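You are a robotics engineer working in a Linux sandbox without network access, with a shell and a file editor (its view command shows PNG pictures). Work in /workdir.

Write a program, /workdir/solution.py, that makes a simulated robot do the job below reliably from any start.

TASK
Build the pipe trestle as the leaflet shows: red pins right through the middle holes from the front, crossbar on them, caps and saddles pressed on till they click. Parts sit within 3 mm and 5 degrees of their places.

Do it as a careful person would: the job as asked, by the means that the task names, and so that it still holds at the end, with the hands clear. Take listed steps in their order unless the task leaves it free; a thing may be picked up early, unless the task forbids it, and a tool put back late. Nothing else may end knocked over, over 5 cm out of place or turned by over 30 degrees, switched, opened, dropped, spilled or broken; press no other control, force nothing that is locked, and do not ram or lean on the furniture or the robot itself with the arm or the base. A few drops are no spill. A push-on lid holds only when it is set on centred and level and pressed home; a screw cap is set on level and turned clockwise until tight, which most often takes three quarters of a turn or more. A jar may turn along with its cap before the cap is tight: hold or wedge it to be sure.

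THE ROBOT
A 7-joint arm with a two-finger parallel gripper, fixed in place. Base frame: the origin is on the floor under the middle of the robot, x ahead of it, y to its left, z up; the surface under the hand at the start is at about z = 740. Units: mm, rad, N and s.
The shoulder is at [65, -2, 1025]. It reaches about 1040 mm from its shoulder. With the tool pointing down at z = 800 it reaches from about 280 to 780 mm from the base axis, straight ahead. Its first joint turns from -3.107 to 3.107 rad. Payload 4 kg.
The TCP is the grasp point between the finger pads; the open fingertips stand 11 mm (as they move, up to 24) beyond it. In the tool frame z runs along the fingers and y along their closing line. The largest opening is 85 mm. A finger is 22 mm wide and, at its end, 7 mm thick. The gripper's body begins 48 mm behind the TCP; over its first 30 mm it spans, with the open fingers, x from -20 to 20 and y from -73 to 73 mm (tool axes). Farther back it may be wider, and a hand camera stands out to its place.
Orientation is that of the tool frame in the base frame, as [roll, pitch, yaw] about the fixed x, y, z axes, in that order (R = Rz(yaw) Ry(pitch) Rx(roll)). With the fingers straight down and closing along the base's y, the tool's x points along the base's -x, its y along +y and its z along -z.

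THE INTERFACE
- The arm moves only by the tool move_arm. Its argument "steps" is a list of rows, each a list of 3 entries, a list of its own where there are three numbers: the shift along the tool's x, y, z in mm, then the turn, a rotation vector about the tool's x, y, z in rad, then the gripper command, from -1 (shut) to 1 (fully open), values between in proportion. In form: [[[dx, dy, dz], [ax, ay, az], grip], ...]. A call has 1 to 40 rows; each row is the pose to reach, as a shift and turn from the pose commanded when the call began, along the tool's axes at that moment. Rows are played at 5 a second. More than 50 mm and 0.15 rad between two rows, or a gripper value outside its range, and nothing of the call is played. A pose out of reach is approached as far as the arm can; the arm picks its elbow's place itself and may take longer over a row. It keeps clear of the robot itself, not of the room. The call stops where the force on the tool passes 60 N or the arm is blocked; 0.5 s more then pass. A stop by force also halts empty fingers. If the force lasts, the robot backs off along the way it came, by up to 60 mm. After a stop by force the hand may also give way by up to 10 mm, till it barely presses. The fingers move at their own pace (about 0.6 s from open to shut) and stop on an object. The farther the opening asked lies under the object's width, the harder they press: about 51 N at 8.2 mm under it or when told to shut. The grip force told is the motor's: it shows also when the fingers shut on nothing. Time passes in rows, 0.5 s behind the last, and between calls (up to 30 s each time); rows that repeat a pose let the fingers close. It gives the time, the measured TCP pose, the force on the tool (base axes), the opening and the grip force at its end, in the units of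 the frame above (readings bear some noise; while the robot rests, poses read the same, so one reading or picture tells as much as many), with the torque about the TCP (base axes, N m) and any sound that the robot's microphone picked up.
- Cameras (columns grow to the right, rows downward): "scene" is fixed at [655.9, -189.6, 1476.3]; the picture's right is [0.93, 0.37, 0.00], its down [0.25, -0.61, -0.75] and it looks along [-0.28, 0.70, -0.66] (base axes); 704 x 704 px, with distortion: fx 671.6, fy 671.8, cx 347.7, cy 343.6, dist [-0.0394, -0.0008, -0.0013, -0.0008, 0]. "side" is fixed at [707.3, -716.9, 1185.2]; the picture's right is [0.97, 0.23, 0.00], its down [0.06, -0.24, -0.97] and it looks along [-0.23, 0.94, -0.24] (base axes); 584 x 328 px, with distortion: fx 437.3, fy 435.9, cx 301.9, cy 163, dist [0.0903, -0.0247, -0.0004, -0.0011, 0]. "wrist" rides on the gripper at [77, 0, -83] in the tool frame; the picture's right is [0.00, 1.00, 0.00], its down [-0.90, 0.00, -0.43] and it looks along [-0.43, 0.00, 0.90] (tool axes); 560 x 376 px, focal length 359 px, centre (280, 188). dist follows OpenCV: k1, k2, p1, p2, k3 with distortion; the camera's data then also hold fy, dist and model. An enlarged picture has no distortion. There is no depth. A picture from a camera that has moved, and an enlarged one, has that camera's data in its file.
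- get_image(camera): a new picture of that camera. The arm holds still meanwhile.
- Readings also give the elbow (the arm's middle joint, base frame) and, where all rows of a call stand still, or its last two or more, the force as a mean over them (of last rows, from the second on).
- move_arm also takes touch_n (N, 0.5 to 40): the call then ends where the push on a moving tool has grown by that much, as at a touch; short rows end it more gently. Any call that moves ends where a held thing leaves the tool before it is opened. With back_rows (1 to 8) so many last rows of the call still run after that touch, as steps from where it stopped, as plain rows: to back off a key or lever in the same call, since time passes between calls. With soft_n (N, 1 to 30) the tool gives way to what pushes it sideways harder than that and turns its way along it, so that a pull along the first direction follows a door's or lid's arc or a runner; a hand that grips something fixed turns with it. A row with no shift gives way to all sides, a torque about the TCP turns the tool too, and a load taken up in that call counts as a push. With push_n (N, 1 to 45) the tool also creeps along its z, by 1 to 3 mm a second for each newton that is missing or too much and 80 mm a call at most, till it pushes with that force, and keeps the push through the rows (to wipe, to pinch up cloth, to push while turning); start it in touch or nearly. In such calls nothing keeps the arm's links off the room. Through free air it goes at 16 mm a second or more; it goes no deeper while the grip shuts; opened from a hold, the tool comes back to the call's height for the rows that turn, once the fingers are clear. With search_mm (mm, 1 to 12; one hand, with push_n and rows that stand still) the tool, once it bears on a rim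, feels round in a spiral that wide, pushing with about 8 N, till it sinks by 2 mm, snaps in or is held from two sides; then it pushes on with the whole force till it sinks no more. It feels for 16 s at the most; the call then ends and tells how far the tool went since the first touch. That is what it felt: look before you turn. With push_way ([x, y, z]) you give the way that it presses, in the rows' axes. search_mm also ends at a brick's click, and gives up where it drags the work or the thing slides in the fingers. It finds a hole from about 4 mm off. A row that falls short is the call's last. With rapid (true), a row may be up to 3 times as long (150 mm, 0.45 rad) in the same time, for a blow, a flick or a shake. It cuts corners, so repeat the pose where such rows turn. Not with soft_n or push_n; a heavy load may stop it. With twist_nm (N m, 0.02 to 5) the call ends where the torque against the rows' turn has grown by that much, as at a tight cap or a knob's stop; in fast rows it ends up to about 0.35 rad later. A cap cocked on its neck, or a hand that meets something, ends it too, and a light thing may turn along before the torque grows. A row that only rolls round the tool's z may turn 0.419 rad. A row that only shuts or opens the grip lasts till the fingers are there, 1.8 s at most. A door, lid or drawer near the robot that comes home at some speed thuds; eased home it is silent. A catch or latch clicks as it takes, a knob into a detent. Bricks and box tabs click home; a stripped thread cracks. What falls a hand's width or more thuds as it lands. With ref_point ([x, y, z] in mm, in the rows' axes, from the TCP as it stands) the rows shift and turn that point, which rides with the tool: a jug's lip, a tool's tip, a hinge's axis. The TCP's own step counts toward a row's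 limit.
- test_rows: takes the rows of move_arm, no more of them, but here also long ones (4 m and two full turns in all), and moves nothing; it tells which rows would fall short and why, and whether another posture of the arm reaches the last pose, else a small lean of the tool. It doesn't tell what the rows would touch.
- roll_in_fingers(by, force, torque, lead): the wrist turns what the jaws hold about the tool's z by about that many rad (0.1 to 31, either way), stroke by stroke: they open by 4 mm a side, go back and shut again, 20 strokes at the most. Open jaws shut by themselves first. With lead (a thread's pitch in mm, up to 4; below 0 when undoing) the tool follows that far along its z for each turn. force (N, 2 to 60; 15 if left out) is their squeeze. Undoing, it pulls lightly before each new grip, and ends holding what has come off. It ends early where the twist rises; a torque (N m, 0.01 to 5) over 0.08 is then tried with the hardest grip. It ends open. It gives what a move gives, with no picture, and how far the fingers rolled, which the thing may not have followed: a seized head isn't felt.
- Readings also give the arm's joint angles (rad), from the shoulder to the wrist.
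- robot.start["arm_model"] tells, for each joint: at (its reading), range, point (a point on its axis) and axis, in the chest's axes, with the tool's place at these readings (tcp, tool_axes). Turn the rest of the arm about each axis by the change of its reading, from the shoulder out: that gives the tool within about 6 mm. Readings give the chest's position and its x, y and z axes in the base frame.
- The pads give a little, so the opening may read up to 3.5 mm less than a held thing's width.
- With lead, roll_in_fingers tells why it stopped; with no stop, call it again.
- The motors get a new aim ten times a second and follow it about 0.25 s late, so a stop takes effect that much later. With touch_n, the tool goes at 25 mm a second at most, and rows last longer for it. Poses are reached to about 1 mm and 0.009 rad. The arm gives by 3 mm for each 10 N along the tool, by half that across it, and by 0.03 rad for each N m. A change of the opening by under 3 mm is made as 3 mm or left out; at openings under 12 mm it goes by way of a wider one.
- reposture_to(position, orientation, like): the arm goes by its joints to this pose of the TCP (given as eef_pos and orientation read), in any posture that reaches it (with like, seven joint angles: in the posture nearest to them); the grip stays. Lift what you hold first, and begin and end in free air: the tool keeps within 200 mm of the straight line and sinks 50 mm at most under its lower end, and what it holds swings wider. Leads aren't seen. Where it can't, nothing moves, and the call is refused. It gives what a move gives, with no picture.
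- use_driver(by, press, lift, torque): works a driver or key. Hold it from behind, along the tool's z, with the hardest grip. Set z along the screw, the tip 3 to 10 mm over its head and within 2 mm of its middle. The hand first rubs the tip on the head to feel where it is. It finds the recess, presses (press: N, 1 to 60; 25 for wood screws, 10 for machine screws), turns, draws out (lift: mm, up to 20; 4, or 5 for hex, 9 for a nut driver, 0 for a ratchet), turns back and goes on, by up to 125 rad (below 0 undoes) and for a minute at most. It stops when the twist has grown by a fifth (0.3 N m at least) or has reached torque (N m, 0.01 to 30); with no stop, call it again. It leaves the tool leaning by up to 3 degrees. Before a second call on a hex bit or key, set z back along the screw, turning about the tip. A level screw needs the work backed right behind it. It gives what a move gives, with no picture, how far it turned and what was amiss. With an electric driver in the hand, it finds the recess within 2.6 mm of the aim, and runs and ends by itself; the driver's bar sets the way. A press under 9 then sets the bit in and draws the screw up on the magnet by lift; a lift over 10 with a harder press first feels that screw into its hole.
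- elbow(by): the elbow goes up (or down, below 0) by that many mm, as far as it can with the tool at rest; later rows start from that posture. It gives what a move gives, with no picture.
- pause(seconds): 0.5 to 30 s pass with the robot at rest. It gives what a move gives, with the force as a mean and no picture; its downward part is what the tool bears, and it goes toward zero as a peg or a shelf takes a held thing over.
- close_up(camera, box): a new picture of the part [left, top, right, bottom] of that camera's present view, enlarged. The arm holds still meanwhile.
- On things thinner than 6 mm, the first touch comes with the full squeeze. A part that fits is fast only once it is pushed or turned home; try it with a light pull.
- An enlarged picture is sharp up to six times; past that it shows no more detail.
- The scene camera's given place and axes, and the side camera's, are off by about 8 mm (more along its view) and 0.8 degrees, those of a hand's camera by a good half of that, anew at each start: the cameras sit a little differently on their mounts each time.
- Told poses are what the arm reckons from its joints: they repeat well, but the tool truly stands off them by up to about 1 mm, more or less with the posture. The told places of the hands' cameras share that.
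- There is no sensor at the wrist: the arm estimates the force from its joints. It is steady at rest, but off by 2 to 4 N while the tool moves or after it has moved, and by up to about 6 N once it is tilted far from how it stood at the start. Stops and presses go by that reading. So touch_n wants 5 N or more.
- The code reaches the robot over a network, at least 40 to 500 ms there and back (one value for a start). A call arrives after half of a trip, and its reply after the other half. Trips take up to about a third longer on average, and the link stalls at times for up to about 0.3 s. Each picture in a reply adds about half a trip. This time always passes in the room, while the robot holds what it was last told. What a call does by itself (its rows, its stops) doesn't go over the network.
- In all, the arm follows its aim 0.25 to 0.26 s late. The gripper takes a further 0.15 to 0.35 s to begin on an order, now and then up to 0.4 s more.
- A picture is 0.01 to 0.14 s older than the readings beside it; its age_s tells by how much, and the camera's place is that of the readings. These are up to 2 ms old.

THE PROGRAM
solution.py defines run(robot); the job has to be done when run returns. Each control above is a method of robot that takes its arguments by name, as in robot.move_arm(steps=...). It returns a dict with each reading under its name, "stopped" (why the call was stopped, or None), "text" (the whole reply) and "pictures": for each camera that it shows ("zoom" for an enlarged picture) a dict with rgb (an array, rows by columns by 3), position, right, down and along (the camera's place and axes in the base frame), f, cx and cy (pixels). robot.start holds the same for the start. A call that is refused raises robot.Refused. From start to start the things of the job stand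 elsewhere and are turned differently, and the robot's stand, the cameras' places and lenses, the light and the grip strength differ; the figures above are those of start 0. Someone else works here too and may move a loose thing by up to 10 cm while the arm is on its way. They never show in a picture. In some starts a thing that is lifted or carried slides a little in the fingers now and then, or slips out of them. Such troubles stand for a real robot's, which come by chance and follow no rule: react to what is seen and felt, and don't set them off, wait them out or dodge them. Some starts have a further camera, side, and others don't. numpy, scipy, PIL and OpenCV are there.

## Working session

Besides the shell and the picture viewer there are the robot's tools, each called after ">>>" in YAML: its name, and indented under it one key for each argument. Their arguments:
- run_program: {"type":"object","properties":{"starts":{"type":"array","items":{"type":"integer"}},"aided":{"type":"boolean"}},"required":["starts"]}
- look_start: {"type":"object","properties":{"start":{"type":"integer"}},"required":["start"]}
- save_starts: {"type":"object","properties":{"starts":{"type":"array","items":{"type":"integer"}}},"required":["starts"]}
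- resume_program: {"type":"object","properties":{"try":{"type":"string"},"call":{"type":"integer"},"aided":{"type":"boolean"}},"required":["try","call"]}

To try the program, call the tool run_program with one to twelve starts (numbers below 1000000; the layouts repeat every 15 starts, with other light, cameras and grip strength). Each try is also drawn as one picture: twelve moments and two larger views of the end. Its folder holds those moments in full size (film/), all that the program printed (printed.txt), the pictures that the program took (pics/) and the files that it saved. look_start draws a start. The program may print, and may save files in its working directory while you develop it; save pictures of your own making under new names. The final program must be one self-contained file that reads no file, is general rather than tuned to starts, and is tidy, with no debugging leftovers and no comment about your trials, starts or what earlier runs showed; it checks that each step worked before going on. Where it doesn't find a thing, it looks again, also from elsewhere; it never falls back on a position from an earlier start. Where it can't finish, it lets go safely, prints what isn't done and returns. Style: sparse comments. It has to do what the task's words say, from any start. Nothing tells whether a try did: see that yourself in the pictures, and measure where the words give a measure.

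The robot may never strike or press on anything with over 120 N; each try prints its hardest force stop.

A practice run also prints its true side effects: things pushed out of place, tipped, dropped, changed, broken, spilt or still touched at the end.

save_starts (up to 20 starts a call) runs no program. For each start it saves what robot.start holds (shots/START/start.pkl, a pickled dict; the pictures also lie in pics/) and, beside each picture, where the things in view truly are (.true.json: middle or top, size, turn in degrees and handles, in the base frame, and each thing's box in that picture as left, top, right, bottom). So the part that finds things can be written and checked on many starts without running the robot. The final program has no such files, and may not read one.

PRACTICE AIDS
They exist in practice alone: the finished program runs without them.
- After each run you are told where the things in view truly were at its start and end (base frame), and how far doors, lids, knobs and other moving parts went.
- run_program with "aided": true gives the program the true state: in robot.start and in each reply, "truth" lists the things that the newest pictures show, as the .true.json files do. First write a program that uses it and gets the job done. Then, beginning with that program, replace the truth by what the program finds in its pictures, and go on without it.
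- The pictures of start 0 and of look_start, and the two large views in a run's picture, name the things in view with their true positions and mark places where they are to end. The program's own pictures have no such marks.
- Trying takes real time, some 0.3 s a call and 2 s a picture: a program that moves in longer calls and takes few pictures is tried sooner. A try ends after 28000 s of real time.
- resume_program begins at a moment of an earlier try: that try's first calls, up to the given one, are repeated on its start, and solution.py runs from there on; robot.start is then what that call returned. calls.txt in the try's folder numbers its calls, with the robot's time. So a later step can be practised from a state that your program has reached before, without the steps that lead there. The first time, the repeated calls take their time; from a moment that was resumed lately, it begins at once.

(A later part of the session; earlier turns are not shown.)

View /tmp/a.png

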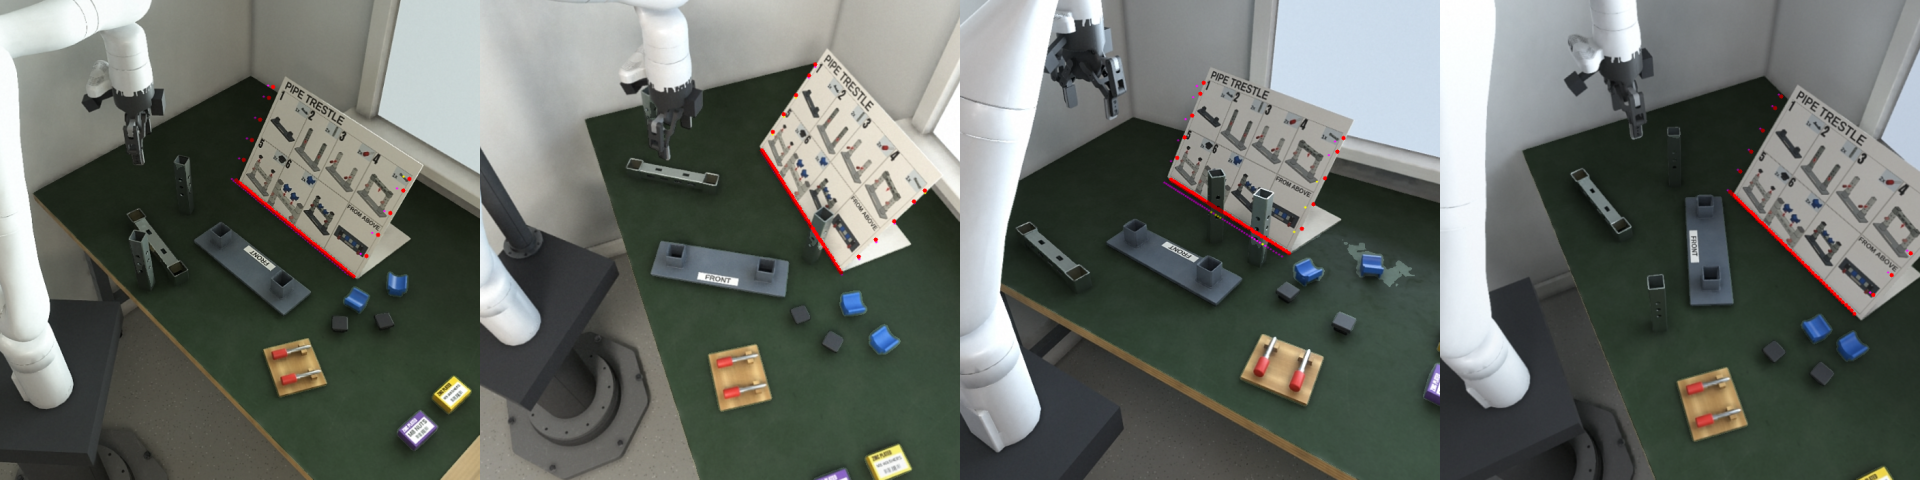

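```bash
cd /workdir && cat dev/p1_shapes.py
```

```text
"""Builds the pipe trestle: posts, pins, crossbar, caps and saddles, in the leaflet's order."""
import itertools

import cv2
import numpy as np
from scipy.spatial.transform import Rotation

EX, EY, EZ = np.eye(3)
TABLE_Z = 740.0

# Sizes of the kit (mm). In the foot's frame x runs along it and the front is at -y.
POST_X, SADDLE_X = 100.0, 36.0
PLATE_TOP, SOCKET_TOP, POST_LENGTH, MIDDLE_HOLE = 12.0, 54.0, 170.0, 95.0
PIN_SEAT, PIN_TIP, PIN_REST = 38.0, 68.0, 6.0
BAR_TOP, CAP_PLUG, SADDLE_LEG = 33.0, 12.0, 17.0


def rot(vector):
    return Rotation.from_rotvec(vector).as_matrix()


def rotvec(R):
    return Rotation.from_matrix(R).as_rotvec()


def frame(p=(0, 0, 0), R=None):
    T = np.eye(4)
    T[:3, 3] = p
    if R is not None:
        T[:3, :3] = R
    return T


def turn(axis, angle):
    return frame(R=rot(np.asarray(axis, float) * angle))


def flat(x, y, z, yaw):
    return frame((x, y, z), rot(EZ * yaw))


def inverse(T):
    return frame(-T[:3, :3].T @ T[:3, 3], T[:3, :3].T)


def carry(T, points):
    return np.asarray(points, float) @ T[:3, :3].T + T[:3, 3]


def shifted(T, by):
    return frame(T[:3, 3] + by, T[:3, :3])


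def unit(v):
    return v / (np.linalg.norm(v, axis=-1, keepdims=True) + 1e-12)


def wrap(angle):
    return (angle + np.pi) % (2 * np.pi) - np.pi


def yaw_of(T):
    return np.arctan2(T[1, 0], T[0, 0])


def apart(A, B):
    """Distance and angle between two poses."""
    return np.linalg.norm(A[:3, 3] - B[:3, 3]), np.linalg.norm(rotvec(A[:3, :3].T @ B[:3, :3]))


# ---------------------------------------------------------------- shapes

# Colour mixes that rise across an edge, from outside to inside. ANY takes whatever change there is.
ANY, LIGHT, DARK = np.zeros(3), np.ones(3) / 1.7, -np.ones(3) / 1.7
BLUE, RED, BLACK = np.array([-.3, -.7, 1.]), np.array([1., -1.3, 0.]), np.array([.3, -1.6, .3])


def span(x, y, z):
    """A box as its low and high corner; a single number is a width about zero."""
    return np.array([(-s / 2, s / 2) if np.isscalar(s) else s for s in (x, y, z)], float).T


def corners(box):
    return np.array(list(itertools.product(*box.T)))


def rounded(box, r, axes=(0, 1, 2)):
    """Hull points of a box with its edges rounded across the given axes."""
    mask = np.isin(np.arange(3), axes)
    ways = unit(np.array([w for w in itertools.product((0, 1, 2), repeat=3) if any(w * mask)]) * mask)
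    ways = np.unique(ways.round(6), axis=0)
    middle, half = box.mean(0), (box[1] - box[0]) / 2
    return np.vstack([middle + s * (half - r * mask + r * ways) for s in corners(span(2, 2, 2))])


def lathe(*rings):
    """Hull points of a solid of revolution about y, from (y, radius) rings."""
    a = np.linspace(0, 2 * np.pi, 32, endpoint=False)
    return np.vstack([np.c_[r * np.cos(a), np.full_like(a, y), r * np.sin(a)] for y, r in rings])


def loop(points, inward, T, colour):
    """Edge samples on the xy plane of T, as rows of point, tangent, inward way, facing way and colour."""
    inward = inward @ T[:3, :3].T
    facing = np.tile(T[:3, 2], (len(points), 1))
    return np.hstack([carry(T, points), np.cross(inward, facing), inward, facing, np.tile(colour, (len(points), 1))])


def oblong(w, h, T, colour, step=3.0, corner=3.0, sides=(0, 1, 2, 3)):
    points, inward = [], []
    for side in sides:
        out, along = rot(EZ * side * np.pi / 2)[:, :2].T
        depth, length = (w, h) if side % 2 == 0 else (h, w)
        for s in np.linspace(corner - length / 2, length / 2 - corner, max(2, int(length / step))):
            points.append(out * depth / 2 + along * s)
            inward.append(-out)
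    return loop(np.array(points), np.array(inward), T, colour)


def circle(r, T, colour, count=10):
    a = np.linspace(0, 2 * np.pi, count, endpoint=False)
    out = np.c_[np.cos(a), np.sin(a), 0 * a]
    return loop(out * r, -out, T, colour)


class Shape:
    """Convex pieces that make the outline, drawn edges, and boxes that hide things and stand in the way.

    rests are the ways it can lie, as turns in degrees about x and y; the first is how it is laid out.
    """

    def __init__(self, pieces, edges, boxes, symmetry=1, rests=((0, 0),)):
        self.pieces, self.boxes, self.symmetry = pieces, boxes, symmetry
        self.edges = np.vstack(edges) if edges else np.zeros((0, 15))
        self.turns = [turn(EZ, 2 * np.pi * k / symmetry) for k in range(symmetry)]
        self.rests = [rot(np.radians((*rest, 0))) for rest in rests]
        self.corners = np.vstack([corners(b) for b in boxes])
        self.hull = np.vstack([points for points, _ in pieces]) if pieces else self.corners
        self.middle = (self.corners.min(0) + self.corners.max(0)) / 2
        self.radius = np.linalg.norm(self.corners - self.middle, axis=1).max()

    def resting(self, R, xy=(0, 0), floor=0.0):
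        """The pose, turned by R, with the middle over xy and the lowest point this far over the table."""
        return frame((*(xy - (R @ self.middle)[:2]), TABLE_Z + floor - (self.hull @ R[2]).min()), R)


def foot_shape():
    edges = [oblong(90.3, 18.3, frame((0, -30, PLATE_TOP + .2)), LIGHT, corner=2)]
    boxes = [span(300, 90, (0, PLATE_TOP))]
    for x in (-POST_X, POST_X):
        edges.append(oblong(33.8, 33.8, frame((x, 0, SOCKET_TOP)), DARK, step=4, corner=4))
        boxes.append(span((x - 19, x + 19), 38, (PLATE_TOP, SOCKET_TOP)))
    edges.append(oblong(299.6, 89.6, frame((0, 0, PLATE_TOP - .5)), ANY, step=8))
    return Shape([], edges, boxes)


def post_shape():
    body = span(30, 30, (0, POST_LENGTH))
    edges = []
    for end in (frame((0, 0, POST_LENGTH)), turn(EX, np.pi)):
        edges += [oblong(30.1, 30.1, end, ANY, corner=4), oblong(26, 26, end, DARK, step=2)]
    for side, z in itertools.product(range(4), (MIDDLE_HOLE - 25, MIDDLE_HOLE, MIDDLE_HOLE + 25)):
        edges.append(circle(4.7, turn(EZ, side * np.pi / 2) @ frame((15, 0, z)) @ turn(EY, np.pi / 2), ANY, 14))
    return Shape([(rounded(body, 3, (0, 1)), ANY)], edges, [body], 4, ((0, 0), (90, 0), (180, 0)))


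def bar_shape():
    tube = span(163, 30, (3, BAR_TOP))
    pieces, boxes = [(rounded(tube, 2.5, (1, 2)), ANY)], [tube]
    edges = [oblong(160, 28.4, frame((0, 0, BAR_TOP - .3)), LIGHT, step=5, sides=(1, 3))]
    for s in (-1, 1):
        sleeve = span((s * POST_X - 18.5, s * POST_X + 18.5), 37, (0, 36))
        pieces.append((rounded(sleeve, 3, (0, 1)), ANY))
        boxes.append(sleeve)
        for end in (frame((s * POST_X, 0, 36)), frame((s * POST_X, 0, 0)) @ turn(EX, np.pi)):
            edges += [oblong(37.1, 37.1, end, ANY, corner=4), oblong(32.4, 32.4, end, DARK)]
        edges.append(oblong(16.6, 8.6, frame((s * SADDLE_X, 0, BAR_TOP)), DARK, step=2, corner=2))
    return Shape(pieces, edges, boxes, 2, ((0, 0), (90, 0), (180, 0)))


def pin_shape():
    """The shaft mirrors its surroundings, so only its tip counts toward the outline."""
    pieces = [(lathe((-15, 7.3), (-14.5, 8.5), (-13.2, 9), (13.2, 9), (14.5, 8.5), (15, 7.3)), RED),
              (lathe((15, 5.5), (23, 5.5)), None), (lathe((23, 4), (57, 4)), None),
              (lathe((56, 3.9), (62, 3.9), (PIN_TIP, 1.5)), ANY)]
    collar = circle(5.5, frame((0, 15, 0)) @ turn(EX, -np.pi / 2), -RED, 24)
    boxes = [span(18, 30, 18), span(7.5, (15, PIN_TIP), 7.5)]
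    return Shape(pieces, [collar], boxes, 1, ((0, 0), (-6, 0)))


def cap_shape():
    head, plug = span(34, 34, (CAP_PLUG, 21)), span(25, 25, (0, CAP_PLUG))
    pieces = [(rounded(head, 2), BLACK), (rounded(plug, 1), BLACK)]
    return Shape(pieces, [], [head, plug], 4, ((0, 0), (72, 0), (90, 0), (180, 0)))


def saddle_shape():
    profile = [(0, 21.5), (5, 22.2), (10, 24.6), (13, 27.2), (15.7, 31), (20, 31)]
    pieces = []
    for s in (-1, 1):
        for (x0, z0), (x1, z1) in zip(profile, profile[1:]):
            section = [(x0, SADDLE_LEG), (x1, SADDLE_LEG), (x1, z1), (x0, z0)]
            pieces.append((np.array([(s * x, y, z) for x, z in section for y in (-18.4, 18.4)]), BLUE))
        section = [(18.4, SADDLE_LEG), (15.4, SADDLE_LEG), (15.4, 4), (17.4, 0), (18.4, 0)]
        pieces.append((np.array([(x, s * y, z) for y, z in section for x in (-14, 14)], float), BLUE))
    boxes = [span(40, 37, (SADDLE_LEG, 31)), span(28, 37, (0, SADDLE_LEG))]
    return Shape(pieces, [], boxes, 2, ((0, 0), (90, 0), (0, 90), (0, 70), (180, 0)))


def leaflet_shape():
    lean = turn(EX, np.radians(63))
    edges = [oblong(420, 297, lean @ frame((0, 148.5, 0)), ANY, step=25, sides=(0, 1, 2)),
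             oblong(420, 297, lean @ frame((0, 148.5, 0)), LIGHT, step=8, sides=(3,))]
    return Shape([], edges, [span(424, (30 * k, 200), (0, 59 * k + 30)) for k in range(5)])


SHAPES = dict(foot=foot_shape(), post=post_shape(), crossbar=bar_shape(), pin=pin_shape(),
              cap=cap_shape(), saddle=saddle_shape(), leaflet=leaflet_shape())


def tip_reach(width):
    """How far the fingertips stand beyond the TCP at this opening."""
    return np.interp(width, (0, 18, 30, 45, 60, 72, 85), (24, 23.8, 23.2, 21.5, 18.6, 15.4, 11))


def hand_boxes(width):
    """The hand in the tool frame; the first two boxes are the pads."""
    w, tip = width / 2, tip_reach(width)
    finger = [(22, 0, 7, tip - 38, tip), (16, 7, 13.5, tip - 38, tip - 6), (30, 0, 32, tip - 58, tip - 36)]
    boxes = [span(x, sorted((s * (w + a), s * (w + b))), (z0, z1)) for x, a, b, z0, z1 in finger for s in (-1, 1)]
    return boxes + [span(30, 104 + width / 2, (-55, -38)), span(40, 124 + width / 4, (-100, -50)),
                    span(80, 80, (-350, -96)), span((-54, -30), 34, (-126, -81)),
                    span((62, 101), 36, (-120, -80)), span((36, 82), 92, (-178, -104))]


class Thing:
    def __init__(self, kind, T):
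        self.kind, self.shape, self.T = kind, SHAPES[kind], T
        self.placed = False
        self.score = self.evidence = 0.0

    @property
    def middle(self):
        return carry(self.T, self.shape.middle)

    def solids(self):
        return [(self.T, box) for box in self.shape.boxes]
```

```bash
cd /workdir && cat dev/p2_fit.py dev/p3_arm.py
```

```text
# ---------------------------------------------------------------- fitting shapes to pictures

class Camera:
    """Holds the correction to a camera's told pose, in its own axes."""

    def __init__(self):
        self.fix = np.eye(4)


class View:
    def __init__(self, picture, told, camera, hand):
        self.rgb = np.asarray(picture["rgb"], np.float32)
        self.f, self.centre = picture["f"], np.array([picture["cx"], picture["cy"]]) - .5
        if "dist" in picture:
            K = np.array([[self.f, 0, self.centre[0]], [0, picture.get("fy", self.f), self.centre[1]], [0, 0, 1]])
            plain = K.copy()
            plain[1, 1] = self.f
            self.rgb = cv2.undistort(self.rgb, K, np.asarray(picture["dist"], float), None, plain)
        self.size = np.array(self.rgb.shape[1::-1])
        self.told, self.camera, self.hand = told, camera, hand
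        self.smooth = cv2.GaussianBlur(self.rgb, (0, 0), .7)

    @property
    def T(self):
        return self.told @ self.camera.fix

    def pixels(self, points):
        Y = carry(inverse(self.T), points)
        return self.centre + self.f * Y[..., :2] / np.maximum(Y[..., 2:], 1.0)

    def scale(self, point):
        """Pixels for each mm at this point."""
        return self.f / max(carry(inverse(self.T), point)[2], 1.0)

    def on_level(self, pixels, z):
        T, offset = self.T, (np.asarray(pixels, float) - self.centre) / self.f
        rays = np.concatenate([offset, np.ones_like(offset[..., :1])], -1) @ T[:3, :3].T
        return T[:3, 3] + rays * (z - T[2, 3]) / np.minimum(rays[..., 2:], -1e-3)

    def inside(self, pixels, border=3):
        return ((pixels > border) & (pixels < self.size - 1 - border)).all(-1)

    def read(self, pixels):
        grid = np.asarray(pixels, np.float32).reshape(len(pixels), -1, 2)
        values = cv2.remap(self.smooth, grid, None, cv2.INTER_LINEAR, borderMode=cv2.BORDER_REPLICATE)
        return values.reshape(*np.shape(pixels)[:-1], 3)

    def free_of(self, solids):
        """A mask of the pixels that show neither the hand nor one of the solids."""
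        mask = np.zeros(self.rgb.shape[:2], np.uint8)
        mask[3:-3, 3:-3] = 1
        for T, box in [*self.hand, *solids]:
            Y = carry(inverse(self.T) @ T, corners(box + [[-1.5], [1.5]]))
            if Y[:, 2].min() > 1:
                uv = np.clip(self.centre + self.f * Y[:, :2] / Y[:, 2:], -2e4, 2e4)
                cv2.fillConvexPoly(mask, cv2.convexHull(uv.round().astype(np.int32)), 0)
        return mask


def hidden(points, eye, solids, grow=0.0):
    """Which points have one of the solids between them and the eye."""
    result = np.zeros(len(points), bool)
    for T, box in solids:
        back = inverse(T)
        start = carry(back, points)
        way = carry(back, eye) - start + 1e-9
        a, b = (box[0] - grow - start) / way, (box[1] + grow - start) / way
        enter, leave = np.minimum(a, b).max(1), np.maximum(a, b).min(1)
        result |= (enter < leave) & (leave > 0) & (enter < 1)
    return result


def outline(shape, T, view):
    """Samples on the shape's silhouette: points, inward normals in the picture and colours."""
    gap = max(2.5, view.scale(carry(T, shape.middle)) * 1.2, shape.radius * view.scale(T[:3, 3]) / 25)
    hulls = []
    for vertices, colour in shape.pieces:
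        X = carry(T, vertices)
        uv = view.pixels(X)
        order = cv2.convexHull(uv.astype(np.float32), returnPoints=False)[:, 0]
        X, uv = X[order], uv[order]
        side = np.roll(uv, -1, 0) - uv
        normal = unit(side[:, ::-1] * (-1, 1))
        normal *= np.sign((normal * (uv.mean(0) - uv)).sum())
        hulls.append((X, uv, np.linalg.norm(side, axis=1), normal, colour))
    found = []
    for X, uv, length, normal, colour in (hull for hull in hulls if hull[4] is not None):
        ends = np.cumsum(length)
        at = np.arange(gap / 2, ends[-1], max(gap, ends[-1] / 400))
        k = np.searchsorted(ends, at)
        points = X[k] + (np.roll(X, -1, 0) - X)[k] * (1 - (ends[k] - at) / length[k])[:, None]
        outside = view.pixels(points) - normal[k] * 1.5
        free = np.ones(len(k), bool)
        for _, other, _, inward, _ in hulls:
            free &= (outside @ inward.T - (other * inward).sum(1)).min(1) < 0
        found.append(np.hstack([points, normal[k], np.tile(colour, (len(k), 1))])[free])
    return np.vstack(found) if found else np.zeros((0, 8))


def edge_samples(thing, view, solids):
    """The edges of the thing that this view should show."""
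    shape, T, eye = thing.shape, thing.T, view.T[:3, 3]
    edges = shape.edges
    points, R = carry(T, edges[:, :3]), T[:3, :3]
    keep = (unit(eye - points) * (edges[:, 9:12] @ R.T)).sum(1) > .22
    keep &= ~hidden(points + edges[:, 9:12] @ R.T * .8, eye, thing.solids(), -.3)
    edges, points = edges[keep], points[keep]
    uv = view.pixels(points)
    normal = unit((view.pixels(points + edges[:, 3:6] @ R.T * .1) - uv)[:, ::-1] * (-1, 1))
    normal *= np.sign((normal * (view.pixels(points + edges[:, 6:9] @ R.T * .1) - uv)).sum(1, keepdims=True))
    samples = np.vstack([np.hstack([points, normal, edges[:, 12:]]), outline(shape, T, view)])
    samples = samples[view.inside(view.pixels(samples[:, :3]))]
    samples = samples[~hidden(samples[:, :3], eye, solids, .2) & ~hidden(samples[:, :3], eye, view.hand, .8)]
    return samples[:, :3], samples[:, 3:5], samples[:, 5:]


def rise_of(change, colour):
    return np.where(colour.any(1)[:, None], (change * colour[:, None]).sum(2), np.linalg.norm(change, axis=2))


def find_edges(view, uv, normal, colour, radius):
    """For each sample, the offset along its normal to the likeliest edge, and that edge's strength."""
    step = max(.25, radius / 20)
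    lag = max(1, round(.75 / step))
    count = int(radius / step) + 2
    s = np.arange(-count - lag, count + lag + 1) * step
    along = (normal[:, ::-1] * (-1, 1))[:, None, None] * np.array([-1.5, 0, 1.5])[:, None]
    profile = view.read(uv[:, None, None] + s[:, None, None] * normal[:, None, None] + along).mean(2)
    change, s = profile[:, 2 * lag:] - profile[:, :-2 * lag], s[lag:-lag]
    rise = rise_of(change, colour)
    peak = (rise[:, 1:-1] >= rise[:, :-2]) & (rise[:, 1:-1] > rise[:, 2:]) & (rise[:, 1:-1] > 0)
    merit = np.sqrt(np.abs(rise[:, 1:-1])) * peak * np.exp(-.5 * (s[1:-1] / (.7 * radius)) ** 2)
    k, rows = merit.argmax(1) + 1, np.arange(len(uv))
    a, b, c = rise[rows, k - 1], rise[rows, k], rise[rows, k + 1]
    offset = s[k] + step * np.clip(.5 * (a - c) / np.minimum(a - 2 * b + c, -1e-6), -1, 1)
    return offset, np.where(merit.max(1) > 0, b, 0)


def align(thing, views, others, poses, reach):
    """Puts the thing at the likeliest of the poses, shifted sideways by up to reach."""
    steps = np.arange(-reach, reach + .1)
    shifts = np.array([(x, y, 0) for x in steps for y in steps])
    solids = [s for other in others for s in other.solids()]
    tried = []
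    for thing.T in poses:
        merit = -.1 * np.linalg.norm(shifts, axis=1)
        for view in views:
            X, normal, colour = edge_samples(thing, view, solids)
            if len(X):
                uv = view.pixels(X[:, None] + shifts)
                across = normal[:, None] * max(1.0, .7 * view.scale(thing.middle))
                rise = rise_of(view.read(uv + across) - view.read(uv - across), colour)
                merit += (np.clip(rise, 0, None) / (np.abs(rise) + 15) - .25).sum(0)
        tried.append((merit.max(), shifted(thing.T, shifts[merit.argmax()])))
    thing.T = max(tried, key=lambda t: t[0])[1]


ON_TABLE, ANY_WAY = np.array([30, 30, 0, 0, 0, .5]), np.array([10, 10, 10, .3, .3, .3])


def fit(things, views, others=(), give=ON_TABLE, radii=(1.5, 1, .7, .5, .5), axes=None, camera_give=None):
    """Moves the things (and with camera_give the views' camera) until their edges lie on those seen.

    give tells how far each may shift and turn, along and about the axes (by default the base's).
    """
    axes = np.eye(3) if axes is None else axes
    spread = np.concatenate([np.tile(give, len(things)), np.zeros(6) if camera_give is None else camera_give])
    free, moved = spread > 0, np.zeros(len(spread))
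    for radius in radii:
        rows, errors, limits = [], [], []
        for i, thing in enumerate(things):
            solids = [s for other in [*things, *others] if other is not thing for s in other.solids()]
            seen = met = 0
            for view in views:
                X, normal, colour = edge_samples(thing, view, solids)
                if len(X) < 4:
                    continue
                scale = view.scale(thing.middle)
                reach = max(radius * scale, 1.6)
                offset, strength = find_edges(view, view.pixels(X), normal, colour, reach)
                ok = strength > 5
                seen += len(X)
                met += (np.clip(strength / 10, 0, 1) * (np.abs(offset) < max(.9, .45 * scale))).sum()
                Y, R = carry(inverse(view.T), X), view.T[:3, :3]
                g = np.c_[normal, -(normal * Y[:, :2]).sum(1) / Y[:, 2]] * view.f / Y[:, 2:]
                J = np.zeros((len(X), len(spread)))
                J[:, 6 * i:6 * i + 6] = np.hstack([g @ R.T @ axes, np.cross(X - thing.middle, g @ R.T) @ axes])
                J[:, -6:] = -np.hstack([g, np.cross(Y, g)])
                noise = max(.7, .35 * scale) / np.sqrt(np.clip(strength[ok] / 20, 0, 1))
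                rows.append(J[ok] / noise[:, None])
                errors.append(offset[ok] / noise)
                limits.append(max(.3 * reach, .45) / noise)
            thing.score, thing.evidence = met / max(seen, 16), met - .45 * seen
        if not rows:
            return
        J, error, limit = np.vstack(rows)[:, free], np.concatenate(errors), np.concatenate(limits)
        prior, delta = 1 / spread[free] ** 2, np.zeros(free.sum())
        for widen in (2, 1.4, 1, 1):
            weight = 1 / (1 + ((error - J @ delta) / (limit * widen)) ** 2) ** 2
            delta = np.linalg.solve(J.T @ (J * weight[:, None]) + np.diag(prior),
                                    J.T @ (error * weight) - prior * moved[free])
        change = np.zeros(len(spread))
        change[free] = delta
        moved += change
        for thing, (shift, spin) in zip(things, change.reshape(-1, 2, 3)):
            middle = thing.middle
            thing.T = frame(middle + axes @ shift, rot(axes @ spin)) @ shifted(thing.T, -middle)
        if camera_give is not None:
            views[0].camera.fix = views[0].camera.fix @ frame(change[-6:-3], rot(change[-3:]))


# ---------------------------------------------------------------- moving the arm

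SHOULDER = np.array([60, 0, 1025.0])
UPPER_ARM, FOREARM, WRIST = 420.8, 314.4, 309.5
LONGEST = 716.0
DOWN = turn(EX, np.pi)
MOUNT = frame((77, 0, -83), Rotation.from_matrix([[0, -.9027, -.4303], [1, 0, 0], [0, -.4303, .9027]]).as_matrix())


class Trouble(Exception):
    """A step did not go as planned."""


def posture(T):
    """Stretch of the arm, twist and bend of the wrist and roll of the hand, with the elbow up."""
    way = T[:3, 3] - WRIST * T[:3, 2] - SHOULDER
    stretch, side = np.linalg.norm(way), unit(np.cross(EZ, way))
    sag = np.arccos(np.clip((FOREARM ** 2 + stretch ** 2 - UPPER_ARM ** 2) / (2 * FOREARM * stretch), -1, 1))
    forearm = unit(way) * np.cos(sag) + np.cross(side, unit(way)) * np.sin(sag)
    hinge = unit(np.cross(forearm, T[:3, 2]))
    return (stretch, np.arccos(np.clip(hinge @ side, -1, 1)), np.arccos(np.clip(forearm @ T[:3, 2], -1, 1)),
            np.arctan2(hinge @ T[:3, 0], -hinge @ T[:3, 1]))


def reachable(T):
    stretch, twist, bend, roll = posture(T)
    return 270 < stretch < LONGEST and twist < 1.5 and .15 < bend < 1.95 and abs(roll) < 2.97 and np.hypot(*T[:2, 3]) > 270


def polar(T):
    """A tool pose as bearing, radius, height, lean (two) and spin; at spin 0 the camera points outward."""
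    x, y = T[:2, 3] - SHOULDER[:2]
    bearing = np.arctan2(y, x)
    R = (turn(EZ, -bearing) @ T @ DOWN)[:3, :3]
    lean = unit(np.cross(EZ, R[:, 2])) * np.arccos(np.clip(R[2, 2], -1, 1))
    return np.array([bearing, np.hypot(x, y), T[2, 3], lean[0], lean[1], yaw_of(rot(-lean) @ R)])


def wound(T, roll):
    """The polar form with the spin on the same turn as the hand's last joint."""
    c = polar(T)
    c[5] = roll + wrap(c[5] - roll)
    return c


def from_polar(c):
    bearing, radius, z, lean_x, lean_y, spin = c
    return flat(*SHOULDER[:2], 0, bearing) @ frame((radius, 0, z), rot((lean_x, lean_y, 0))) @ turn(EZ, spin) @ DOWN


def leaned(T):
    """The pose, leaned about the TCP as far as it takes to keep the wrist within reach."""
    way = T[:3, 3] - SHOULDER
    far = np.linalg.norm(way)
    most = np.arccos(np.clip((far ** 2 + WRIST ** 2 - LONGEST ** 2) / (2 * far * WRIST), -1, 1))
    excess = max(0.0, np.arccos(np.clip(T[:3, 2] @ way / far, -1, 1)) - most)
    return frame(T[:3, 3], rot(unit(np.cross(T[:3, 2], way)) * excess) @ T[:3, :3])


def line(A, B, step=30.0, angle=.11):
    distance, swing = apart(A, B)
    count = int(max(distance / step, swing / angle)) + 1
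    spin = rotvec(A[:3, :3].T @ B[:3, :3])
    return [frame(A[:3, 3] + (B - A)[:3, 3] * s, A[:3, :3] @ rot(spin * s)) for s in np.arange(1, count + 1) / count]


def arc(a, b):
    change = np.abs(b - a)
    length = np.linalg.norm([change[0] * max(a[1], b[1]), change[1], change[2]])
    count = int(max(length / 30, (change[0] + change[5] + np.hypot(change[3], change[4])) / .11)) + 1
    return [leaned(from_polar(a + (b - a) * s)) for s in np.arange(1, count + 1) / count]


def clearance(poses, carried, fixed, enough=40.0):
    """For each pose, the least gap between the solids carried there and the fixed ones."""
    def spread(T, boxes):
        halves = (T[..., :3, :3] * (boxes[:, 1] - boxes[:, 0])[:, None] / 2).reshape(-1, 3, 3)
        return ((T[..., :3, :3] * boxes.mean(1)[:, None]).sum(-1) + T[..., :3, 3]).reshape(-1, 3), halves

    least = np.full(len(poses), float(enough))
    if not (len(poses) and carried and fixed):
        return least
    a, A = spread(np.array(poses)[:, None] @ np.array([T for T, _ in carried]), np.array([b for _, b in carried]))
    b, B = spread(np.array([T for T, _ in fixed]), np.array([b for _, b in fixed]))
    i, j = np.nonzero((np.abs(a[:, None] - b) - np.abs(A).sum(2)[:, None] - np.abs(B).sum(2)).max(2) < enough)
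    u, v = A[i].transpose(0, 2, 1), B[j].transpose(0, 2, 1)
    axes = unit(np.hstack([u, v, np.cross(u[:, :, None], v[:, None]).reshape(-1, 9, 3) + 1e-6]))
    gaps = np.abs(axes @ (a[i] - b[j])[..., None])[..., 0] - np.abs(axes @ A[i]).sum(2) - np.abs(axes @ B[j]).sum(2)
    np.minimum.at(least, i // len(carried), gaps.max(1))
    return least


def backed(T, distance):
    return T @ frame((0, 0, -distance))


def route(A, roll, B, carried, fixed, doubtful):
    """Poses from A to B: straight if that is short and free, else over the top of what stands between."""
    def free(poses, margin, extra=()):
        return clearance(poses, carried, [*fixed, *extra], margin + 1).min() > margin

    first, last = clearance([A, B], carried, fixed) - 1.5
    a, b = wound(A, roll), wound(B, posture(B)[3])
    if apart(A, B)[0] < 150 and free(arc(a, b), min(first, last, 25)):
        return arc(a, b)
    for wanted, back in ((25, 0), (10, 0), (10, 70), (3, 35)):
        start, end = wound(backed(A, back), a[5]), wound(backed(B, back), b[5])
        for rise, inward in itertools.product(range(0, 400, 25), (0, 70, 140)):
            height = max(start[2], end[2]) + rise
            up, over = (np.r_[c[0], max(c[1] - inward, min(c[1], 330)), height, c[3:]] for c in (start, end))
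            if height > 1280 or not free(arc(up, over), wanted, doubtful):
                continue
            leave, arrive = arc(a, start) + arc(start, up), arc(over, end) + arc(end, b)
            if free(leave, min(first, wanted / 2)) and free(arrive, min(last, wanted / 2)):
                return leave + arc(up, over) + arrive
    raise Trouble("there is no free way for the hand")


class Arm:
    def __init__(self, robot):
        self.robot = robot
        self.opening, self.snaps = 85.0, 0
        self.read(robot.start)
        self.aim = self.T

    def read(self, reply):
        self.T = frame(reply["eef_pos"], Rotation.from_euler("xyz", reply["orientation"]).as_matrix())
        self.width, self.joints = reply["gripper_width"], reply["joint angles"]
        self.force = np.array(reply["contact_force"], float)
        self.text = reply["text"]
        self.snaps += any(line.startswith("heard") and ("snap" in line or "click" in line)
                          for line in self.text.splitlines())

    def play(self, poses, rest=0, **options):
        """Goes through the poses and tells whether the last one was reached."""
        poses = list(poses) + list(poses[-1:]) * rest
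        grip = float(np.clip(self.opening / 42.5 - 1, -1, 1))
        while poses:
            count = 22 if len(poses) > 25 else len(poses)
            batch, poses = poses[:count], poses[count:]
            steps = [inverse(self.aim) @ T for T in batch]
            rows = [[T[:3, 3].tolist(), rotvec(T[:3, :3]).tolist(), grip] for T in steps]
            reply = self.robot.move_arm(steps=rows, **options)
            self.read(reply)
            log_move(self, batch, options, reply)  #dbg
            distance, angle = apart(self.T, batch[-1])
            if reply["stopped"] or "out of reach" in self.text or "push_n" in options or (rest and (distance > 15 or angle > .1)):
                self.aim = self.T
                return False
            self.aim = batch[-1]
        return True

    def slide(self, T, step=15.0, rest=1, **options):
        return self.play(line(self.aim, T, step), rest, **options)

    def set_opening(self, opening):
        self.opening = opening
        self.play([self.aim], 2)

    def trim(self, T, point=(0, 0, 0)):
        """Corrects the aim until this point of the tool reads where the pose T has it."""
        self.slide(T, rest=3)
        for _ in range(3):
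            spin = rotvec(T[:3, :3] @ self.T[:3, :3].T)
            spin *= np.abs(spin) > .005
            at = carry(self.T, point)
            shift = carry(T, point) - at
            if np.abs(shift).max() < .6 and not spin.any():
                break
            self.play([frame(at + shift, rot(spin)) @ shifted(self.aim, -at)], 3)
            self.aim = T

    def raise_elbow(self):
        if abs(self.joints[2]) > .45:
            self.read(self.robot.elbow(by=200))
```

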